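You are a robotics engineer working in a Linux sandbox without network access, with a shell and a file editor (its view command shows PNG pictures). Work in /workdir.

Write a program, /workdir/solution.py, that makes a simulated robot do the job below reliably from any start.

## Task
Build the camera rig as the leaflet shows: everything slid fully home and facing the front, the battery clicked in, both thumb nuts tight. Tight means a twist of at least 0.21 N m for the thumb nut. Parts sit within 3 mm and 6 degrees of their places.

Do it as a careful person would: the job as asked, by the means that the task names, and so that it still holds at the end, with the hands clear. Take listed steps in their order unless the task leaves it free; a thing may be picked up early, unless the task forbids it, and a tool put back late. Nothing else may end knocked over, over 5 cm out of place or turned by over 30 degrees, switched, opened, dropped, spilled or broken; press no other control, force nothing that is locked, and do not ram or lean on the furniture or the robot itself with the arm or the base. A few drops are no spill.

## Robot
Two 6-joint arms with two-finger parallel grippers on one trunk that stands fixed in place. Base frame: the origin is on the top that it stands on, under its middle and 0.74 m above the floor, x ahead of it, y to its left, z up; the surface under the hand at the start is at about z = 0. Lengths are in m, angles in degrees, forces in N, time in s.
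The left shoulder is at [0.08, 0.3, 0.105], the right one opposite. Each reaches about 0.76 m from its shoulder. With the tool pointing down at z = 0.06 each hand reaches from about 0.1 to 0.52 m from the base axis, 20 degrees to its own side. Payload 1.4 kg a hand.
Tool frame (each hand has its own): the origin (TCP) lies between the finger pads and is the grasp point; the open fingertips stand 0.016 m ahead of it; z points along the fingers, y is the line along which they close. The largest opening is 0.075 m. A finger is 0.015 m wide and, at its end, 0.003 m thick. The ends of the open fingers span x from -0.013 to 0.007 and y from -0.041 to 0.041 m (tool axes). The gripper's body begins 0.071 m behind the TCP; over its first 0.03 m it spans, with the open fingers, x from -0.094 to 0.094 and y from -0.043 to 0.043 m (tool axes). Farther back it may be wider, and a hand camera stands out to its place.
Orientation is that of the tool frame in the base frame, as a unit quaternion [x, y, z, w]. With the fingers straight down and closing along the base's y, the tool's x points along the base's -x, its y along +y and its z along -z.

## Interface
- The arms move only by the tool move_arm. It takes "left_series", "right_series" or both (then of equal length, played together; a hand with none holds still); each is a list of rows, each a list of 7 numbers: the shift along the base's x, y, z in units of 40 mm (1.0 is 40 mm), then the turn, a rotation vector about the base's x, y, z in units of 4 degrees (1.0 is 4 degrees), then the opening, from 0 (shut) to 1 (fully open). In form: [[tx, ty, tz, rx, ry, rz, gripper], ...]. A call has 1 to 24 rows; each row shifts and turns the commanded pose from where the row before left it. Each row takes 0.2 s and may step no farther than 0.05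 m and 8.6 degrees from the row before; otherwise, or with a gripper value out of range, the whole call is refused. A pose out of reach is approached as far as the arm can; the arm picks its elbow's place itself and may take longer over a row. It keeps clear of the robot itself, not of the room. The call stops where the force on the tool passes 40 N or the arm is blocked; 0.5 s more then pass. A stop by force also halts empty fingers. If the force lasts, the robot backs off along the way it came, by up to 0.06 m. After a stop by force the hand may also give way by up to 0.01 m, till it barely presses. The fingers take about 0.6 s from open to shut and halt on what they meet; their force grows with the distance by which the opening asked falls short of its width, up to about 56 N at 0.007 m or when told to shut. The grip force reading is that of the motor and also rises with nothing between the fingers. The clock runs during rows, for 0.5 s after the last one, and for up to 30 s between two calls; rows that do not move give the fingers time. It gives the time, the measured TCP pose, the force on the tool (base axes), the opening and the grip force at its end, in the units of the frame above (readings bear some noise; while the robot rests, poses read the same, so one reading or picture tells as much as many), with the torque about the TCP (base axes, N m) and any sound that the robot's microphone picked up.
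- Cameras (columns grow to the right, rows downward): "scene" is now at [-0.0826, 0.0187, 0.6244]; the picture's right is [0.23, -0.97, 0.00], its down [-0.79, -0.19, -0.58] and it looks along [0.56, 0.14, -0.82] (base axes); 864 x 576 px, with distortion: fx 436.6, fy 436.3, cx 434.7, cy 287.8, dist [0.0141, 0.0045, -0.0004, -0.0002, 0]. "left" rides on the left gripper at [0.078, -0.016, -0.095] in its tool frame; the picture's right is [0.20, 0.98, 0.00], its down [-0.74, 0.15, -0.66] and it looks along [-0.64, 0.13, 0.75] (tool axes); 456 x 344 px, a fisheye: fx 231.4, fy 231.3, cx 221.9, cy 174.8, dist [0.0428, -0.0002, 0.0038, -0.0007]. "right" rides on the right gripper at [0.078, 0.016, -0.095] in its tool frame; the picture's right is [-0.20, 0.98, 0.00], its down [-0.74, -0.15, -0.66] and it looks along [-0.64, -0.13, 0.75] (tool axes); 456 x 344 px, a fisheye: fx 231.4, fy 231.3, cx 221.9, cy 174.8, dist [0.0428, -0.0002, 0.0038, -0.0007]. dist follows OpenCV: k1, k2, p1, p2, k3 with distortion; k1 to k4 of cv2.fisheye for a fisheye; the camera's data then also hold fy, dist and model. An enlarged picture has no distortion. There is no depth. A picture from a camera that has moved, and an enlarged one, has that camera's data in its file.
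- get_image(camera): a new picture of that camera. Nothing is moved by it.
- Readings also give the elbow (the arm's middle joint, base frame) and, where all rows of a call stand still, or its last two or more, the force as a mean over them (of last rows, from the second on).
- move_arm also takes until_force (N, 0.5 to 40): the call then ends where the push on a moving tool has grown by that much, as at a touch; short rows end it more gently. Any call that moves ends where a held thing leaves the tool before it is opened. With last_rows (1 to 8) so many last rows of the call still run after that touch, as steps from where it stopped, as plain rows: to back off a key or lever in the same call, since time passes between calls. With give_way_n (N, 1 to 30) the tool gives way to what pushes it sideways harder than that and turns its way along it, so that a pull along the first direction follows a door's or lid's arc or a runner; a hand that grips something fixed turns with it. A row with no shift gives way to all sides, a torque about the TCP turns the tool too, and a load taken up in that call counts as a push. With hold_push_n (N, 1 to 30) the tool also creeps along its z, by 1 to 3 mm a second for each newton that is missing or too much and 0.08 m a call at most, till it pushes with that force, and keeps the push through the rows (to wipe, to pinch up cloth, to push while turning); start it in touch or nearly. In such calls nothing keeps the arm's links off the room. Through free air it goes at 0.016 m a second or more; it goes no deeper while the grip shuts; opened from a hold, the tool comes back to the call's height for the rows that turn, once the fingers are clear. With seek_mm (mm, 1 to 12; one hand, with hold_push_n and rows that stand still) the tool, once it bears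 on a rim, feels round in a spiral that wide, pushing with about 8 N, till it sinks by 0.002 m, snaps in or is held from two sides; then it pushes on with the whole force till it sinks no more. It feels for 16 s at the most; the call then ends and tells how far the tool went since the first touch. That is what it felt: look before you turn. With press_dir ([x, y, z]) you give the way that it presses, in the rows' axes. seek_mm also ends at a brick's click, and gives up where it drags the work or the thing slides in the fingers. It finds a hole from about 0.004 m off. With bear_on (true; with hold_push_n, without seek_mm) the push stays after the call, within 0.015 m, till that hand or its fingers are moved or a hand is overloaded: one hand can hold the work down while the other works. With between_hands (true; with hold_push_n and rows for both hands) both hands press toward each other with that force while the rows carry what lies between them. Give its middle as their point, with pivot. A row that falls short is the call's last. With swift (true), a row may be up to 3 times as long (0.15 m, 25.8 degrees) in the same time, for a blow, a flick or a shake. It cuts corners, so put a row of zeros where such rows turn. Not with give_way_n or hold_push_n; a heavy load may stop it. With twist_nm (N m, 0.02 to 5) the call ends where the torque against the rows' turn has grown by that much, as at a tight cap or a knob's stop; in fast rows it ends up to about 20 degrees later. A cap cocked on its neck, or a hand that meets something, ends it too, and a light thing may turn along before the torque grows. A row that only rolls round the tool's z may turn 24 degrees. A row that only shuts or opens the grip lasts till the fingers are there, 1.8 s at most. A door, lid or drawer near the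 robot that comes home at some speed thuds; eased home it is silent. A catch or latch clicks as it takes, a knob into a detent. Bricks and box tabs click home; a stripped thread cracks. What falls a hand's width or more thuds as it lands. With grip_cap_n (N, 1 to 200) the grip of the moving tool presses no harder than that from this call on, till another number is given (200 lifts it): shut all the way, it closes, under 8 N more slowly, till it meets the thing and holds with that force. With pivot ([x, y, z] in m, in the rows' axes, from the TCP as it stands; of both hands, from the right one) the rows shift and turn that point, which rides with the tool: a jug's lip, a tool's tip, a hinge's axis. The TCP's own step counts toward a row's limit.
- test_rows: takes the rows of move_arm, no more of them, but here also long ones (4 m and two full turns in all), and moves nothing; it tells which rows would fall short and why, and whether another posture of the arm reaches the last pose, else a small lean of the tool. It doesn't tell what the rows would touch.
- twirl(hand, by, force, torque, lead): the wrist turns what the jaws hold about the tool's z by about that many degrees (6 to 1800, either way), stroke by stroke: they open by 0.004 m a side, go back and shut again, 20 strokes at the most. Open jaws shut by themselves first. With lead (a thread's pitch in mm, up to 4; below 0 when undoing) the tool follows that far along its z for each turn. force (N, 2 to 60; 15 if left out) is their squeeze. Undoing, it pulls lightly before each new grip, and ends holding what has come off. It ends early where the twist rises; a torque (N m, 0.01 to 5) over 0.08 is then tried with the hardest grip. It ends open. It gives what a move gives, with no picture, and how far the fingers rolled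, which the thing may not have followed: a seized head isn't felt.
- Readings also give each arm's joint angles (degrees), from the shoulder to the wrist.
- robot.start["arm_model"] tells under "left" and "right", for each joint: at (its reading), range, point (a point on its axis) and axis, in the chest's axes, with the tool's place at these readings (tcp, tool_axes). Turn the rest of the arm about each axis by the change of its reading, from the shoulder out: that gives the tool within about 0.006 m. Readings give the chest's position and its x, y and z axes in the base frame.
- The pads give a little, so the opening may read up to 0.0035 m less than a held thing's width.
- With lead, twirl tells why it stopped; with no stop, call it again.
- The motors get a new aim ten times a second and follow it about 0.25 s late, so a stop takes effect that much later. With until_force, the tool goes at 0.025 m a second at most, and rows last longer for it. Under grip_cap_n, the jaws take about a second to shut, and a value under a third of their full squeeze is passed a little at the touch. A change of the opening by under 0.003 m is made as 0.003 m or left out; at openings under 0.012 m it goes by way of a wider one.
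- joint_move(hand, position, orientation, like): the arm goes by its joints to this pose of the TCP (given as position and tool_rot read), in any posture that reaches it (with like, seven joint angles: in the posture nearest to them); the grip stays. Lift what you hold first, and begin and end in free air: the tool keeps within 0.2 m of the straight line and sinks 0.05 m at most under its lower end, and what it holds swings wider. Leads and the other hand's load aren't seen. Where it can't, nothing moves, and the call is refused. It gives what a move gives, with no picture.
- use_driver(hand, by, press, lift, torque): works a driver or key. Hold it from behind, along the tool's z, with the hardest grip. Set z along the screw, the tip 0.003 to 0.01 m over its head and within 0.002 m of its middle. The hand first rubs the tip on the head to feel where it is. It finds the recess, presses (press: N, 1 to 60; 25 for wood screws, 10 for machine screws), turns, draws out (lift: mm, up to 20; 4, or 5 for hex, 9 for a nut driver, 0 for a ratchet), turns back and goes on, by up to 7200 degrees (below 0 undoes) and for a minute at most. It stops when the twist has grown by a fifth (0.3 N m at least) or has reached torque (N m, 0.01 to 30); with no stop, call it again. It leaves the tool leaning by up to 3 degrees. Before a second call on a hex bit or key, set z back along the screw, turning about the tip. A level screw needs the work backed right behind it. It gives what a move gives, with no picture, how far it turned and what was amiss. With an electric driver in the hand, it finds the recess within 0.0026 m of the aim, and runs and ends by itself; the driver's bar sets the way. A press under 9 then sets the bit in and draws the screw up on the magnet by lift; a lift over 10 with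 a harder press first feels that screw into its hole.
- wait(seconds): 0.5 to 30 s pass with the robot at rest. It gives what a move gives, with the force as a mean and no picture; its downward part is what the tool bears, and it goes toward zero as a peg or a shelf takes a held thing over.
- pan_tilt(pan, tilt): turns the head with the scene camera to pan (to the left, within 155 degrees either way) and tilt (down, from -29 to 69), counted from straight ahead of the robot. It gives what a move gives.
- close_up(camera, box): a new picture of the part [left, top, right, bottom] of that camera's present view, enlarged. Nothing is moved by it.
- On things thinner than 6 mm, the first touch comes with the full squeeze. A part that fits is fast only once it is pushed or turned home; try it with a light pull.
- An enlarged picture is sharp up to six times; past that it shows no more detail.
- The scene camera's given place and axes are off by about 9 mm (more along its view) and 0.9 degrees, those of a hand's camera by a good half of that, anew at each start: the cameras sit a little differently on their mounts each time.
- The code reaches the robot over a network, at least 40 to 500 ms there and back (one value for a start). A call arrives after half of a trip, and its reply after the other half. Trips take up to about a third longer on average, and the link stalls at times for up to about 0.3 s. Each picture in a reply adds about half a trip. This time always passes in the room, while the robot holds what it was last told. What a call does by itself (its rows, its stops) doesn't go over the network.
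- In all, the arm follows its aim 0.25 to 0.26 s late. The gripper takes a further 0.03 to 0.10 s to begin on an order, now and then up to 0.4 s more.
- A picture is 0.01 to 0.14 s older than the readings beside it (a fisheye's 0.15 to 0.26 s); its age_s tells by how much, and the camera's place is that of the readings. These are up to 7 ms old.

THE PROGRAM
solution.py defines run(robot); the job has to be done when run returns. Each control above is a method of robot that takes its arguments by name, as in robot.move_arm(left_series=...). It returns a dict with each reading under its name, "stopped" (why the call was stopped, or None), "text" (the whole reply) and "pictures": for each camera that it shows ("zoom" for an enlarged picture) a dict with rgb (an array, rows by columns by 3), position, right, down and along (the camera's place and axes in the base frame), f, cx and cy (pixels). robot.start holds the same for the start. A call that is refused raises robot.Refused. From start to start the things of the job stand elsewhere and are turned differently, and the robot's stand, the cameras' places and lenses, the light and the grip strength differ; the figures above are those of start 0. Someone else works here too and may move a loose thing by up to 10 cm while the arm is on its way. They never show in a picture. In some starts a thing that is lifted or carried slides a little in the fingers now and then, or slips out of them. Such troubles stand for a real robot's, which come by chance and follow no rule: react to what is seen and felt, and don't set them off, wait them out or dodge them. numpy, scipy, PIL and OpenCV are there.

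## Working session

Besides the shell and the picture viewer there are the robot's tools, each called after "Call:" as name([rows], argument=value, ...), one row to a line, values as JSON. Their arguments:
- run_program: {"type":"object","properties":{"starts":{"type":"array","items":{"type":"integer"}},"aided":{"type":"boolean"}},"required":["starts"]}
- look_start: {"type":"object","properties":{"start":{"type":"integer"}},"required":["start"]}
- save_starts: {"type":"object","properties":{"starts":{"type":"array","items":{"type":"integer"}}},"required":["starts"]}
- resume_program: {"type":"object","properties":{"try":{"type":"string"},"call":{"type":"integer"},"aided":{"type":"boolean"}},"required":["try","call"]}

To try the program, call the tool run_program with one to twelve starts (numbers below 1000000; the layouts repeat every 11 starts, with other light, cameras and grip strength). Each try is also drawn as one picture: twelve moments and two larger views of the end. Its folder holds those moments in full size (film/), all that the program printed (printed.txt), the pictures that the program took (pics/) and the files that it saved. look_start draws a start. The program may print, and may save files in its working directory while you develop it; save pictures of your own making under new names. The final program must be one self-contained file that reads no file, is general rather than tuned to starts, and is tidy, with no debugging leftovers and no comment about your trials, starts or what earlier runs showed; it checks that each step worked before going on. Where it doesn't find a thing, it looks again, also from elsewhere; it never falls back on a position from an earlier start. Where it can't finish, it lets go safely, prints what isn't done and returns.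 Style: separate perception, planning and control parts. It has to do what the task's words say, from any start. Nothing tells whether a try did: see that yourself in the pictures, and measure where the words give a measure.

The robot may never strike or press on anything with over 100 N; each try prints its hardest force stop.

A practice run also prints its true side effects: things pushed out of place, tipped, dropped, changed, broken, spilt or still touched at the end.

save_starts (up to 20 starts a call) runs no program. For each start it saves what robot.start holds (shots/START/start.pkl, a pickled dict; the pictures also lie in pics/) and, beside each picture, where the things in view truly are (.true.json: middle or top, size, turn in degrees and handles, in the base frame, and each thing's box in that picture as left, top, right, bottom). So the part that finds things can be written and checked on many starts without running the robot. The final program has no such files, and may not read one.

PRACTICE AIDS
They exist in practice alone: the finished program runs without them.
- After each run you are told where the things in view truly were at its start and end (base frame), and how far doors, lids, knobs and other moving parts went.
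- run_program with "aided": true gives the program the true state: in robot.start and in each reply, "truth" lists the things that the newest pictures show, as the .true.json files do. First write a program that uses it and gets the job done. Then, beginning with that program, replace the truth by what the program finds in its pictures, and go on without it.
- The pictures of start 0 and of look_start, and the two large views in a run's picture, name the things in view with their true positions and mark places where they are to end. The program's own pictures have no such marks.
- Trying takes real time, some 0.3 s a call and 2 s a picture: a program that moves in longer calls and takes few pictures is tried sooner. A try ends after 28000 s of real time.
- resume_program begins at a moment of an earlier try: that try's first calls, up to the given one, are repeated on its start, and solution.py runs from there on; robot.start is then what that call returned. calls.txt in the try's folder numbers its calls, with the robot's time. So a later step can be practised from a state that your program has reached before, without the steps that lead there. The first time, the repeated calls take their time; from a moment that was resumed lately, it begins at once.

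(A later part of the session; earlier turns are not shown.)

Call:
run_program(starts=[143,144,145,146,147,148,149,150,151,152,153,154], aided=true)

```text
start 143: the program ran to its end; ended at 2018 s after 1032 calls; force stops 0; side effects: none; picture: runs/084_start143/film.png
truly, at the start (base frame, m): rig stand middle [0.434, 0.018, 0.082], turned -137.0 degrees; compact camera middle [0.584, 0.206, 0.035], turned 171.0 degrees; lens hood middle [0.675, 0.124, 0.025], turned -105.0 degrees; wooden grip middle [0.452, 0.317, 0.048], turned -145.0 degrees; wooden grip middle [0.341, -0.185, 0.048], turned -126.0 degrees; top bar middle [0.207, 0.221, 0.009], turned -118.0 degrees; camera light middle [0.25, -0.198, 0.03], turned 55.0 degrees; colour filter middle [0.278, 0.066, 0.034], turned -164.0 degrees; shotgun microphone middle [0.19, -0.059, 0.024], turned 45.0 degrees; foam windshield middle [0.115, 0.043, 0.015], turned 119.0 degrees; camera battery middle [0.435, 0.208, 0.022], turned -126.0 degrees; thumb nut middle [0.359, 0.131, 0.008], turned -115.0 degrees; thumb nut middle [0.284, -0.093, 0.008], turned 44.0 degrees; filter holder middle [0.278, 0.066, 0.011], turned -164.0 degrees; rig leaflet middle [0.575, -0.151, 0.273], turned -135.0 degrees
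truly, at the end (base frame, m): rig stand middle [0.434, 0.019, 0.082], turned -137.0 degrees; compact camera middle [0.426, 0.027, 0.075], turned -137.0 degrees; lens hood middle [0.401, 0.054, 0.079], turned -137.0 degrees; wooden grip middle [0.513, 0.087, 0.087], turned 135.0 degrees; wooden grip middle [0.36, -0.057, 0.087], turned -88.0 degrees; top bar middle [0.429, 0.022, 0.144], turned -137.0 degrees; camera light middle [0.469, 0.046, 0.177], turned -137.0 degrees; colour filter middle [0.464, 0.051, 0.195], turned -137.0 degrees; shotgun microphone middle [0.4, -0.012, 0.171], turned -138.0 degrees; foam windshield middle [0.381, 0.009, 0.18], turned -138.0 degrees; camera battery middle [0.417, -0.004, 0.104], turned -137.0 degrees; thumb nut middle [0.514, 0.087, 0.154], turned -51.0 degrees; thumb nut middle [0.361, -0.057, 0.154], turned 1.0 degrees
The rig is built.

start 144: the program ran to its end; ended at 2157 s after 1134 calls; force stops 1, the hardest at 40 N; side effects: none; picture: runs/084_start144/film.png
truly, at the start (base frame, m): rig stand middle [0.434, 0.107, 0.082], turned -89.0 degrees; compact camera middle [0.443, 0.304, 0.035], turned -90.0 degrees; lens hood middle [0.281, 0.376, 0.025], turned -179.0 degrees; wooden grip middle [0.364, 0.281, 0.048], turned 25.0 degrees; wooden grip middle [0.341, -0.148, 0.048], turned 138.0 degrees; top bar middle [0.178, 0.175, 0.009], turned 81.0 degrees; camera light middle [0.272, 0.057, 0.03], turned 13.0 degrees; colour filter middle [0.482, -0.116, 0.034], turned -58.0 degrees; shotgun microphone middle [0.647, -0.177, 0.024], turned 125.0 degrees; foam windshield middle [0.257, -0.21, 0.015], turned -166.0 degrees; camera battery middle [0.283, 0.26, 0.008], turned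 -106.0 degrees; thumb nut middle [0.309, 0.121, 0.008], turned 74.0 degrees; thumb nut middle [0.281, -0.037, 0.008], turned -3.0 degrees; filter holder middle [0.482, -0.116, 0.011], turned -58.0 degrees; rig leaflet middle [0.664, 0.1, 0.273], turned -90.0 degrees
truly, at the end (base frame, m): rig stand middle [0.434, 0.107, 0.082], turned -89.0 degrees; compact camera middle [0.422, 0.107, 0.075], turned -89.0 degrees; lens hood middle [0.386, 0.106, 0.079], turned -89.0 degrees; wooden grip middle [0.437, 0.212, 0.087], turned 61.0 degrees; wooden grip middle [0.441, 0.002, 0.087], turned 94.0 degrees; top bar middle [0.428, 0.107, 0.144], turned -89.0 degrees; camera light middle [0.436, 0.153, 0.177], turned -91.0 degrees; colour filter middle [0.429, 0.153, 0.195], turned -91.0 degrees; shotgun microphone middle [0.434, 0.063, 0.171], turned -89.0 degrees; foam windshield middle [0.405, 0.062, 0.18], turned -89.0 degrees; camera battery middle [0.44, 0.079, 0.104], turned 91.0 degrees; thumb nut middle [0.437, 0.212, 0.154], turned 110.0 degrees; thumb nut middle [0.441, 0.002, 0.154], turned 40.0 degrees
Setback: the battery has moved too far in the fingers.
The rig is built.

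start 145: the program ran to its end; ended at 1967 s after 1038 calls; force stops 0; side effects: none; picture: runs/084_start145/film.png
truly, at the start (base frame, m): rig stand middle [0.484, 0.168, 0.082], turned -136.0 degrees; compact camera middle [0.674, 0.258, 0.035], turned -133.0 degrees; lens hood middle [0.695, 0.393, 0.025], turned -16.0 degrees; wooden grip middle [0.749, 0.328, 0.048], turned 103.0 degrees; wooden grip middle [0.354, -0.066, 0.048], turned 129.0 degrees; top bar middle [0.357, 0.458, 0.009], turned 8.0 degrees; camera light middle [0.322, -0.178, 0.03], turned 55.0 degrees; colour filter middle [0.336, 0.025, 0.034], turned -167.0 degrees; shotgun microphone middle [0.26, 0.101, 0.024], turned 151.0 degrees; foam windshield middle [0.205, -0.097, 0.015], turned -175.0 degrees; camera battery middle [0.581, 0.338, 0.008], turned 73.0 degrees; thumb nut middle [0.465, 0.344, 0.008], turned -112.0 degrees; thumb nut middle [0.384, 0.261, 0.008], turned -61.0 degrees; filter holder middle [0.336, 0.024, 0.011], turned -167.0 degrees; rig leaflet middle [0.646, -0.01, 0.273], turned -135.0 degrees
truly, at the end (base frame, m): rig stand middle [0.483, 0.169, 0.082], turned -136.0 degrees; compact camera middle [0.475, 0.177, 0.075], turned -136.0 degrees; lens hood middle [0.45, 0.203, 0.079], turned -136.0 degrees; wooden grip middle [0.563, 0.238, 0.087], turned 62.0 degrees; wooden grip middle [0.411, 0.093, 0.087], turned 81.0 degrees; top bar middle [0.479, 0.173, 0.144], turned -136.0 degrees; camera light middle [0.518, 0.196, 0.177], turned -136.0 degrees; colour filter middle [0.513, 0.201, 0.195], turned -137.0 degrees; shotgun microphone middle [0.45, 0.138, 0.171], turned -137.0 degrees; foam windshield middle [0.431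, 0.158, 0.18], turned -137.0 degrees; camera battery middle [0.467, 0.146, 0.104], turned 44.0 degrees; thumb nut middle [0.562, 0.238, 0.154], turned -107.0 degrees; thumb nut middle [0.411, 0.092, 0.154], turned -88.0 degrees
The rig is built.

start 146: the program ran to its end; ended at 823 s after 498 calls; force stops 0; side effects: none; picture: runs/084_start146/film.png
truly, at the start (base frame, m): rig stand middle [0.455, 0.049, 0.082], turned -136.0 degrees; compact camera middle [0.61, 0.232, 0.035], turned -101.0 degrees; lens hood middle [0.729, 0.278, 0.025], turned -5.0 degrees; wooden grip middle [0.819, 0.283, 0.048], turned 62.0 degrees; wooden grip middle [0.272, -0.206, 0.048], turned 15.0 degrees; top bar middle [0.356, 0.287, 0.009], turned 74.0 degrees; camera light middle [0.177, -0.149, 0.03], turned 114.0 degrees; colour filter middle [0.231, -0.03, 0.034], turned -109.0 degrees; shotgun microphone middle [0.232, 0.108, 0.024], turned 37.0 degrees; foam windshield middle [0.135, -0.009, 0.015], turned 165.0 degrees; camera battery middle [0.483, 0.233, 0.022], turned -111.0 degrees; thumb nut middle [0.429, 0.18, 0.008], turned -147.0 degrees; thumb nut middle [0.296, 0.044, 0.008], turned 104.0 degrees; filter holder middle [0.231, -0.03, 0.011], turned -109.0 degrees; rig leaflet middle [0.611, -0.116, 0.273], turned -135.0 degrees
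truly, at the end (base frame, m): rig stand middle [0.455, 0.049, 0.082], turned -136.0 degrees; compact camera middle [0.447, 0.057, 0.075], turned -136.0 degrees; lens hood middle [0.422, 0.083, 0.079], turned -136.0 degrees; wooden grip middle [0.535, 0.117, 0.088], turned 85.0 degrees; wooden grip middle [0.383, -0.028, 0.088], turned 58.0 degrees; top bar middle [0.356, 0.287, 0.009], turned 74.0 degrees; camera light middle [0.177, -0.149, 0.03], turned 114.0 degrees; colour filter middle [0.231, -0.03, 0.034], turned -109.0 degrees; shotgun microphone middle [0.232, 0.108, 0.024], turned 37.0 degrees; foam windshield middle [0.135, -0.009, 0.015], turned 165.0 degrees; camera battery middle [0.439, 0.026, 0.104], turned -136.0 degrees; thumb nut middle [0.429, 0.18, 0.008], turned -147.0 degrees; thumb nut middle [0.296, 0.044, 0.008], turned 104.0 degrees
Setback: the grip has moved too far in the fingers.
Setback: the fingers have missed the bar.
Setback: the fingers have missed the bar.
Setback: the fingers have missed the bar.
Setback: the fingers have missed the bar.
Setback: the fingers have missed the bar.
Setback: the fingers have missed the bar.
Setback: the fingers have missed the bar.
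Setback: the fingers have missed the bar.
Not done: top bar, left nut, right nut, light, microphone, filter, windshield.

start 147: the program ran to its end; ended at 2611 s after 1255 calls; force stops 0; side effects: none; picture: runs/084_start147/film.png
truly, at the start (base frame, m): rig stand middle [0.432, 0.2, 0.082], turned -134.0 degrees; compact camera middle [0.617, 0.34, 0.035], turned -119.0 degrees; lens hood middle [0.425, 0.496, 0.025], turned 114.0 degrees; wooden grip middle [0.736, 0.306, 0.048], turned -111.0 degrees; wooden grip middle [0.176, 0.167, 0.048], turned 128.0 degrees; top bar middle [0.24, 0.41, 0.009], turned -180.0 degrees; camera light middle [0.239, -0.104, 0.03], turned 117.0 degrees; colour filter middle [0.255, 0.081, 0.034], turned -149.0 degrees; shotgun microphone middle [0.379, -0.191, 0.024], turned -177.0 degrees; foam windshield middle [0.198, 0.001, 0.015], turned 136.0 degrees; camera battery middle [0.491, 0.397, 0.008], turned 104.0 degrees; thumb nut middle [0.363, 0.296, 0.008], turned -140.0 degrees; thumb nut middle [0.277, 0.192, 0.008], turned -134.0 degrees; rig leaflet middle [0.611, 0.026, 0.273], turned -135.0 degrees; filter holder middle [0.255, 0.081, 0.011], turned -149.0 degrees
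truly, at the end (base frame, m): rig stand middle [0.431, 0.201, 0.082], turned -134.0 degrees; compact camera middle [0.423, 0.209, 0.075], turned -134.0 degrees; lens hood middle [0.397, 0.234, 0.079], turned -134.0 degrees; wooden grip middle [0.508, 0.273, 0.087], turned -129.0 degrees; wooden grip middle [0.362, 0.122, 0.087], turned 76.0 degrees; top bar middle [0.427, 0.205, 0.144], turned -134.0 degrees; camera light middle [0.465, 0.23, 0.177], turned -134.0 degrees; colour filter middle [0.46, 0.235, 0.195], turned -134.0 degrees; shotgun microphone middle [0.399, 0.169, 0.171], turned -134.0 degrees; foam windshield middle [0.379, 0.188, 0.18], turned 46.0 degrees; camera battery middle [0.415, 0.177, 0.104], turned 46.0 degrees; thumb nut middle [0.507, 0.273, 0.154], turned 135.0 degrees; thumb nut middle [0.362, 0.122, 0.154], turned 84.0 degrees
Setback: the filter does not sit as it should.
Setback: the filter does not sit as it should.
Setback: the filter does not sit as it should.
Setback: the filter does not sit as it should.
The rig is built.

start 148: the program ran to its end; ended at 1802 s after 1067 calls; force stops 1, the hardest at 40 N; side effects: none; picture: runs/084_start148/film.png
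truly, at the start (base frame, m): rig stand middle [0.425, 0.3, 0.082], turned -90.0 degrees; compact camera middle [0.453, 0.545, 0.035], turned -3.0 degrees; lens hood middle [0.278, 0.607, 0.025], turned -20.0 degrees; wooden grip middle [0.416, 0.763, 0.048], turned 52.0 degrees; wooden grip middle [0.181, 0.18, 0.048], turned 27.0 degrees; top bar middle [0.202, 0.373, 0.009], turned -82.0 degrees; camera light middle [0.465, 0.039, 0.03], turned 14.0 degrees; colour filter middle [0.382, 0.075, 0.034], turned -85.0 degrees; shotgun microphone middle [0.317, 0.048, 0.024], turned 13.0 degrees; foam windshield middle [0.483, -0.107, 0.015], turned 158.0 degrees; camera battery middle [0.356, 0.533, 0.008], turned 6.0 degrees; thumb nut middle [0.411, 0.463, 0.008], turned -126.0 degrees; thumb nut middle [0.292, 0.268, 0.008], turned 46.0 degrees; filter holder middle [0.382, 0.075, 0.011], turned -85.0 degrees
truly, at the end (base frame, m): rig stand middle [0.425, 0.3, 0.082], turned -90.0 degrees; compact camera middle [0.413, 0.301, 0.075], turned -90.0 degrees; lens hood middle [0.376, 0.301, 0.079], turned -90.0 degrees; wooden grip middle [0.43, 0.195, 0.087], turned -50.0 degrees; wooden grip middle [0.429, 0.405, 0.087], turned 17.0 degrees; top bar middle [0.419, 0.3, 0.144], turned -89.0 degrees; camera light middle [0.428, 0.346, 0.177], turned -89.0 degrees; colour filter middle [0.421, 0.345, 0.195], turned -89.0 degrees; shotgun microphone middle [0.424, 0.255, 0.171], turned -86.0 degrees; foam windshield middle [0.395, 0.253, 0.18], turned -86.0 degrees; camera battery middle [0.43, 0.273, 0.104], turned 90.0 degrees; thumb nut middle [0.429, 0.406, 0.154], turned -27.0 degrees; thumb nut middle [0.43, 0.196, 0.154], turned -86.0 degrees
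The rig is built.

start 149: the program ran to its end; ended at 2244 s after 1087 calls; force stops 0; side effects: none; picture: runs/084_start149/film.png
truly, at the start (base frame, m): rig stand middle [0.407, 0.159, 0.082], turned -135.0 degrees; compact camera middle [0.553, 0.317, 0.035], turned -166.0 degrees; lens hood middle [0.528, 0.456, 0.025], turned 108.0 degrees; wooden grip middle [0.693, 0.392, 0.048], turned 50.0 degrees; wooden grip middle [0.16, -0.058, 0.048], turned 81.0 degrees; top bar middle [0.268, 0.426, 0.009], turned -127.0 degrees; camera light middle [0.09, -0.102, 0.03], turned -56.0 degrees; colour filter middle [0.243, 0.019, 0.034], turned -123.0 degrees; shotgun microphone middle [0.264, -0.097, 0.024], turned -170.0 degrees; foam windshield middle [0.105, 0.153, 0.015], turned -17.0 degrees; camera battery middle [0.422, 0.411, 0.008], turned 123.0 degrees; thumb nut middle [0.343, 0.273, 0.008], turned -114.0 degrees; thumb nut middle [0.245, 0.145, 0.008], turned -112.0 degrees; filter holder middle [0.243, 0.019, 0.011], turned -123.0 degrees; rig leaflet middle [0.575, -0.01, 0.273], turned -135.0 degrees
truly, at the end (base frame, m): rig stand middle [0.407, 0.159, 0.082], turned -135.0 degrees; compact camera middle [0.398, 0.168, 0.075], turned -135.0 degrees; lens hood middle [0.373, 0.193, 0.079], turned -135.0 degrees; wooden grip middle [0.485, 0.229, 0.087], turned -40.0 degrees; wooden grip middle [0.336, 0.082, 0.087], turned 75.0 degrees; top bar middle [0.401, 0.163, 0.144], turned -135.0 degrees; camera light middle [0.441, 0.188, 0.177], turned -136.0 degrees; colour filter middle [0.436, 0.193, 0.195], turned -136.0 degrees; shotgun microphone middle [0.373, 0.128, 0.171], turned -135.0 degrees; foam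 windshield middle [0.353, 0.148, 0.18], turned 44.0 degrees; camera battery middle [0.39, 0.136, 0.104], turned 45.0 degrees; thumb nut middle [0.485, 0.229, 0.154], turned -127.0 degrees; thumb nut middle [0.335, 0.082, 0.154], turned 130.0 degrees
Setback: the battery has slipped.
The rig is built.

start 150: the program ran to its end; ended at 2011 s after 1069 calls; force stops 0; side effects: none; picture: runs/084_start150/film.png
truly, at the start (base frame, m): rig stand middle [0.537, 0.11, 0.082], turned -142.0 degrees; compact camera middle [0.647, 0.291, 0.035], turned -131.0 degrees; lens hood middle [0.745, 0.374, 0.025], turned 4.0 degrees; wooden grip middle [0.626, 0.391, 0.048], turned -84.0 degrees; wooden grip middle [0.371, -0.278, 0.048], turned 128.0 degrees; top bar middle [0.341, 0.271, 0.009], turned 31.0 degrees; camera light middle [0.129, -0.133, 0.03], turned 24.0 degrees; colour filter middle [0.369, -0.058, 0.034], turned -116.0 degrees; shotgun microphone middle [0.271, -0.132, 0.024], turned -129.0 degrees; foam windshield middle [0.21, 0.102, 0.015], turned -19.0 degrees; camera battery middle [0.558, 0.358, 0.008], turned -6.0 degrees; thumb nut middle [0.459, 0.246, 0.008], turned -62.0 degrees; thumb nut middle [0.389, 0.138, 0.008], turned 114.0 degrees; filter holder middle [0.369, -0.058, 0.011], turned -116.0 degrees; rig leaflet middle [0.681, -0.045, 0.273], turned -135.0 degrees
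truly, at the end (base frame, m): rig stand middle [0.536, 0.111, 0.082], turned -142.0 degrees; compact camera middle [0.529, 0.121, 0.075], turned -142.0 degrees; lens hood middle [0.507, 0.149, 0.079], turned -142.0 degrees; wooden grip middle [0.621, 0.172, 0.087], turned -180.0 degrees; wooden grip middle [0.457, 0.042, 0.087], turned 165.0 degrees; top bar middle [0.532, 0.116, 0.144], turned -141.0 degrees; camera light middle [0.573, 0.137, 0.177], turned -142.0 degrees; colour filter middle [0.569, 0.142, 0.195], turned -142.0 degrees; shotgun microphone middle [0.5, 0.084, 0.171], turned -141.0 degrees; foam windshield middle [0.482, 0.106, 0.18], turned -141.0 degrees; camera battery middle [0.518, 0.09, 0.104], turned 39.0 degrees; thumb nut middle [0.622, 0.173, 0.154], turned -54.0 degrees; thumb nut middle [0.457, 0.042, 0.154], turned -6.0 degrees
Setback: the fingers do not get to the camera.
Setback: a pose is out of the left arm's reach.
The rig is built.

start 151: the program ran to its end; ended at 2009 s after 973 calls; force stops 1, the hardest at 40 N; side effects: none; picture: runs/084_start151/film.png
truly, at the start (base frame, m): rig stand middle [0.446, -0.181, 0.082], turned -40.0 degrees; compact camera middle [0.28, -0.008, 0.035], turned -20.0 degrees; lens hood middle [0.126, 0.071, 0.025], turned -43.0 degrees; wooden grip middle [0.107, -0.121, 0.048], turned 58.0 degrees; wooden grip middle [0.609, -0.248, 0.048], turned -140.0 degrees; top bar middle [0.233, -0.294, 0.009], turned -51.0 degrees; camera light middle [0.717, -0.523, 0.03], turned 125.0 degrees; colour filter middle [0.602, -0.354, 0.034], turned -58.0 degrees; shotgun microphone middle [0.642, -0.46, 0.024], turned -108.0 degrees; foam windshield middle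 [0.359, -0.436, 0.015], turned 124.0 degrees; camera battery middle [0.229, -0.11, 0.008], turned -20.0 degrees; thumb nut middle [0.324, -0.251, 0.008], turned -9.0 degrees; thumb nut middle [0.423, -0.349, 0.008], turned -30.0 degrees; rig leaflet middle [0.611, -0.029, 0.273], turned -45.0 degrees
truly, at the end (base frame, m): rig stand middle [0.446, -0.18, 0.082], turned -40.0 degrees; compact camera middle [0.438, -0.189, 0.075], turned -40.0 degrees; lens hood middle [0.415, -0.217, 0.079], turned -40.0 degrees; wooden grip middle [0.368, -0.109, 0.087], turned 66.0 degrees; wooden grip middle [0.529, -0.244, 0.087], turned 170.0 degrees; top bar middle [0.442, -0.185, 0.144], turned -40.0 degrees; camera light middle [0.414, -0.149, 0.177], turned -40.0 degrees; colour filter middle [0.41, -0.154, 0.195], turned -40.0 degrees; shotgun microphone middle [0.48, -0.21, 0.171], turned -39.0 degrees; foam windshield middle [0.462, -0.232, 0.18], turned -39.0 degrees; camera battery middle [0.47, -0.194, 0.104], turned 140.0 degrees; thumb nut middle [0.368, -0.109, 0.154], turned -35.0 degrees; thumb nut middle [0.529, -0.244, 0.154], turned -19.0 degrees
Setback: the hood is not where it was.
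The rig is built.

start 152: the program ran to its end; ended at 2271 s after 1229 calls; force stops 1, the hardest at 40 N; side effects: none; picture: runs/084_start152/film.png
truly, at the start (base frame, m): rig stand middle [0.397, 0.092, 0.082], turned -133.0 degrees; compact camera middle [0.572, 0.258, 0.035], turned -150.0 degrees; lens hood middle [0.717, 0.306, 0.025], turned -55.0 degrees; wooden grip middle [0.711, 0.232, 0.048], turned 6.0 degrees; wooden grip middle [0.217, -0.159, 0.048], turned 76.0 degrees; top bar middle [0.298, 0.388, 0.009], turned -136.0 degrees; camera light middle [0.116, -0.125, 0.03], turned -169.0 degrees; colour filter middle [0.216, -0.034, 0.034], turned -131.0 degrees; shotgun microphone middle [0.021, -0.186, 0.024], turned 134.0 degrees; foam windshield middle [0.208, 0.216, 0.015], turned -60.0 degrees; camera battery middle [0.351, 0.227, 0.022], turned -129.0 degrees; thumb nut middle [0.389, 0.302, 0.008], turned -10.0 degrees; thumb nut middle [0.246, 0.135, 0.008], turned -4.0 degrees; filter holder middle [0.216, -0.034, 0.011], turned -131.0 degrees; rig leaflet middle [0.575, -0.08, 0.273], turned -135.0 degrees
truly, at the end (base frame, m): rig stand middle [0.397, 0.093, 0.082], turned -133.0 degrees; compact camera middle [0.389, 0.101, 0.075], turned -133.0 degrees; lens hood middle [0.363, 0.126, 0.079], turned -133.0 degrees; wooden grip middle [0.473, 0.166, 0.087], turned -29.0 degrees; wooden grip middle [0.329, 0.013, 0.087], turned 152.0 degrees; top bar middle [0.393, 0.098, 0.144], turned -133.0 degrees; camera light middle [0.431, 0.124, 0.177], turned -133.0 degrees; colour filter middle [0.426, 0.129, 0.195], turned -133.0 degrees; shotgun microphone middle [0.365, 0.061, 0.171], turned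 -133.0 degrees; foam windshield middle [0.344, 0.081, 0.18], turned -133.0 degrees; camera battery middle [0.382, 0.069, 0.104], turned -133.0 degrees; thumb nut middle [0.473, 0.166, 0.154], turned -74.0 degrees; thumb nut middle [0.329, 0.013, 0.154], turned -20.0 degrees
Setback: the right grip does not go in.
Setback: the fingers do not get to the microphone.
Setback: the left arm has met something.
Setback: the fingers do not get to the microphone.
The rig is built.

start 153: the program ran to its end; ended at 2223 s after 1022 calls; force stops 1, the hardest at 40 N; side effects: none; picture: runs/084_start153/film.png
truly, at the start (base frame, m): rig stand middle [0.434, 0.051, 0.082], turned -135.0 degrees; compact camera middle [0.622, 0.208, 0.035], turned 98.0 degrees; lens hood middle [0.594, 0.375, 0.025], turned -90.0 degrees; wooden grip middle [0.669, 0.323, 0.048], turned -17.0 degrees; wooden grip middle [0.13, -0.126, 0.048], turned 172.0 degrees; top bar middle [0.288, 0.246, 0.009], turned -123.0 degrees; camera light middle [0.352, -0.315, 0.03], turned 88.0 degrees; colour filter middle [0.284, -0.068, 0.034], turned -125.0 degrees; shotgun microphone middle [0.29, -0.175, 0.024], turned -71.0 degrees; foam windshield middle [0.151, 0.074, 0.015], turned 152.0 degrees; camera battery middle [0.52, 0.337, 0.008], turned -171.0 degrees; thumb nut middle [0.42, 0.217, 0.008], turned 100.0 degrees; thumb nut middle [0.275, 0.084, 0.008], turned -160.0 degrees; filter holder middle [0.284, -0.068, 0.011], turned -125.0 degrees; rig leaflet middle [0.611, -0.116, 0.273], turned -135.0 degrees
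truly, at the end (base frame, m): rig stand middle [0.434, 0.05, 0.082], turned -135.0 degrees; compact camera middle [0.426, 0.059, 0.075], turned -135.0 degrees; lens hood middle [0.4, 0.085, 0.079], turned -135.0 degrees; wooden grip middle [0.511, 0.121, 0.087], turned -55.0 degrees; wooden grip middle [0.363, -0.027, 0.087], turned 80.0 degrees; top bar middle [0.43, 0.054, 0.144], turned -135.0 degrees; camera light middle [0.469, 0.079, 0.177], turned -134.0 degrees; colour filter middle [0.463, 0.084, 0.195], turned -134.0 degrees; shotgun microphone middle [0.401, 0.019, 0.171], turned -137.0 degrees; foam windshield middle [0.382, 0.04, 0.18], turned 43.0 degrees; camera battery middle [0.418, 0.027, 0.104], turned 45.0 degrees; thumb nut middle [0.512, 0.121, 0.154], turned 143.0 degrees; thumb nut middle [0.363, -0.027, 0.154], turned -166.0 degrees
Setback: the filter does not sit as it should.
The rig is built.

start 154: the program ran to its end; ended at 2082 s after 1145 calls; force stops 1, the hardest at 40 N; side effects: none; picture: runs/084_start154/film.png
truly, at the start (base frame, m): rig stand middle [0.434, 0.018, 0.082], turned -137.0 degrees; compact camera middle [0.584, 0.206, 0.035], turned 171.0 degrees; lens hood middle [0.675, 0.124, 0.025], turned -105.0 degrees; wooden grip middle [0.452, 0.317, 0.048], turned -145.0 degrees; wooden grip middle [0.341, -0.185, 0.048], turned -126.0 degrees; top bar middle [0.207, 0.221, 0.009], turned -118.0 degrees; camera light middle [0.25, -0.198, 0.03], turned 55.0 degrees; colour filter middle [0.278, 0.066, 0.034], turned -164.0 degrees; shotgun microphone middle [0.19, -0.059, 0.024], turned 45.0 degrees; foam windshield middle [0.115, 0.043, 0.015], turned 119.0 degrees; camera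 battery middle [0.435, 0.208, 0.022], turned -126.0 degrees; thumb nut middle [0.359, 0.131, 0.008], turned -115.0 degrees; thumb nut middle [0.284, -0.093, 0.008], turned 44.0 degrees; filter holder middle [0.278, 0.066, 0.011], turned -164.0 degrees; rig leaflet middle [0.575, -0.151, 0.273], turned -135.0 degrees
truly, at the end (base frame, m): rig stand middle [0.434, 0.018, 0.082], turned -137.0 degrees; compact camera middle [0.426, 0.027, 0.075], turned -138.0 degrees; lens hood middle [0.402, 0.054, 0.079], turned -138.0 degrees; wooden grip middle [0.515, 0.086, 0.087], turned -168.0 degrees; wooden grip middle [0.36, -0.056, 0.087], turned -97.0 degrees; top bar middle [0.43, 0.023, 0.144], turned -137.0 degrees; camera light middle [0.47, 0.046, 0.177], turned -138.0 degrees; colour filter middle [0.466, 0.051, 0.195], turned -138.0 degrees; shotgun microphone middle [0.401, -0.011, 0.171], turned -138.0 degrees; foam windshield middle [0.382, 0.01, 0.18], turned -138.0 degrees; camera battery middle [0.416, -0.004, 0.104], turned -138.0 degrees; thumb nut middle [0.514, 0.086, 0.154], turned -50.0 degrees; thumb nut middle [0.36, -0.057, 0.154], turned -56.0 degrees
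Setback: the left grip does not sit as it should.
Setback: the bar is not where it was.
Setback: the windshield is not to be seen in the fingers.
The rig is built.
```

```bash
cd /workdir; grep -vE "SAVED" runs/084_start146/log.txt | awk '$1>=372' | sed -E 's/ +/ /g' | cut -c1-170 | head -70
```

```text
372 see s stand 1.24 344mm [0.4 -0.3 -0.5 -0.1 -0.1 0.0] 
372 see s grip 1.02 153mm [0.5 0.5 1.3 5.5 -1.5 -0.0] WIDE
374 see l stand 1.15 97mm [-0.7 0.1 0.1 0.0 0.1 0.0] 
374 see l grip 0.93 135mm [-0.5 -0.2 -0.5 -0.1 0.3 -0.0] 
375 see s stand 1.25 386mm [-0.0 0.0 -0.1 -0.1 -0.1 0.0] 
375 see s grip 1.01 153mm [0.3 -0.1 0.1 -0.0 -0.0 -0.0] 
375 approach [[0.4, 1.0, 129.3]] doubt [0.4 0.5 0.6 0.4 0.3 1.1]
377 home_in 0.43
379 see l stand 1.20 93mm [2.4 -0.3 -0.3 -0.0 -0.1 -0.0] 
379 see l grip 0.91 135mm [-0.3 -0.0 -0.1 -0.1 0.2 -0.0] 
380 see s stand 1.27 395mm [-0.0 0.0 -0.1 -0.0 -0.1 0.0] 
380 see s grip 1.00 150mm [-0.2 -0.6 0.6 -0.0 0.0 0.0] 
380 goes_in 0 False [[-1.9, 0.3, 124.5]] [-0. 3. 3.] w 28.8
383 home_in 0.38
384 goes_in 1 True [[0.2, -0.5, 119.4]] [-0. 4. 1.] w 28.8
385 slide_to short 95.5 beside 0.7 turn 0.3 [-1. 4. 2.]
386 slide_to short 70.5 beside 0.6 turn 0.1 [-1. 4. 1.]
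387 slide_to short 46.5 beside 0.5 turn 0.3 [-1. 3. 0.]
388 slide_to short 23.9 beside 1.0 turn 0.2 [0. 1. 2.]
389 slide_to short 4.3 beside 1.1 turn 0.6 [0. 2. 2.]
390 slide_to short 3.3 beside 0.8 turn 0.6 [0. 2. 2.]
391 wiggle 3 short -0.5 beside 1.4 turn 0.7 [-1. 5. 2.] w 28.8
393 advance short 0.4 beside 0.6 turn 0.8
394 see l stand 1.27 328mm [-0.4 -0.7 -0.3 -0.0 -0.1 0.1] 
394 see l grip 0.74 260mm [0.7 -0.3 0.7 -0.2 -0.5 0.0] 
397 see l stand 1.23 385mm [-0.1 -1.0 0.5 -0.1 0.0 0.1] 
397 see l grip 0.68 327mm [0.6 -0.7 -0.3 -0.4 -0.6 -0.0] 
398 see s stand 1.10 670mm [-0.2 0.2 -0.0 -0.1 -0.0 0.0] 
398 see s grip 0.85 230mm [-0.6 -0.5 0.0 -0.5 0.3 0.0] 
398 sight right grip True short 0.6 beside 0.3 turn 0.3
398 ===== top bar cpu 79 17:47:35
398 plan_leg bar l(45, -16, 7.5)30deg cost 1.9 seat
400 see l bar 0.80 1447mm [-0.1 -0.7 -0.5 -0.3 -0.0 -0.0] 
400 see l nut 0.99 195mm [1.5 -0.2 -0.3 0.1 -0.1 0.2] 
400 see l nut 0.97 173mm [0.3 0.2 0.0 0.1 0.1 0.3] 
400 overlook True
402 see l bar 0.69 1393mm [-0.9 -0.5 0.1 -0.3 -0.1 0.1] 
404 see l bar 0.73 1337mm [1.4 0.3 0.0 -0.5 0.0 -0.0] 
407 reach [-1.6 1.2 -0.1 -0.2 -0.2 -0.0]
408 TROUBLE the fingers have missed the bar
408 ===== top bar cpu 80 17:47:51
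411 plan_leg bar l(45, -16, 7.5)30deg cost 2.4 seat
413 see l bar 0.79 1436mm [0.1 -0.6 -0.2 -0.3 -0.0 -0.1] 
413 see l nut 1.02 188mm [0.9 -0.3 0.0 0.1 -0.1 0.2] 
413 see l nut 0.97 174mm [0.3 0.2 0.1 0.1 0.0 0.2] 
413 overlook True
415 see l bar 0.69 1400mm [-0.8 -0.6 0.1 -0.2 -0.1 0.2] 
417 see l bar 0.68 1360mm [-0.3 0.2 -0.1 -0.6 -0.1 -0.1] 
420 reach [0.1 0.7 -1.3 -0.1 -0.2 0.0]
421 TROUBLE the fingers have missed the bar
421 ===== top bar cpu 81 17:48:09
424 plan_leg bar l(-45, -16, 7.5)40deg cost 2.7 seat
426 see l bar 0.72 1473mm [0.9 0.0 -0.1 -0.3 -0.0 0.2] 
426 see l nut 0.74 198mm [0.3 0.1 -0.2 -0.0 0.0 0.1] 
426 overlook True
428 see l bar 0.77 1471mm [-0.2 -0.4 -0.0 0.5 -0.0 0.1] 
430 see l bar 0.72 1427mm [0.2 -0.1 0.2 -0.4 -0.0 -0.0] 
432 reach [1.5 0.3 -0.0 -0.2 0.5 -0.3]
433 TROUBLE the fingers have missed the bar
433 ===== top bar cpu 82 17:48:27
436 plan_leg bar l(45, -16, 7.5)39deg cost 2.6 seat
438 see l bar 0.72 1451mm [0.0 -0.6 -0.4 -0.3 0.0 -0.1] 
438 see l nut 1.08 176mm [0.8 -0.2 -0.1 -0.0 0.0 0.1] 
438 see l nut 1.03 206mm [0.1 -0.2 0.0 0.1 0.1 -0.0] 
438 overlook True
440 see l bar 0.76 1396mm [-0.4 0.1 0.1 -0.4 0.1 0.1] 
442 see l bar 0.72 1372mm [-0.2 -0.2 0.1 -0.3 0.0 0.1] 
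445 reach [1.5 0.5 0.6 0.0 0.4 -0.1]
446 TROUBLE the fingers have missed the bar
446 ===== top bar cpu 82 17:48:49
```

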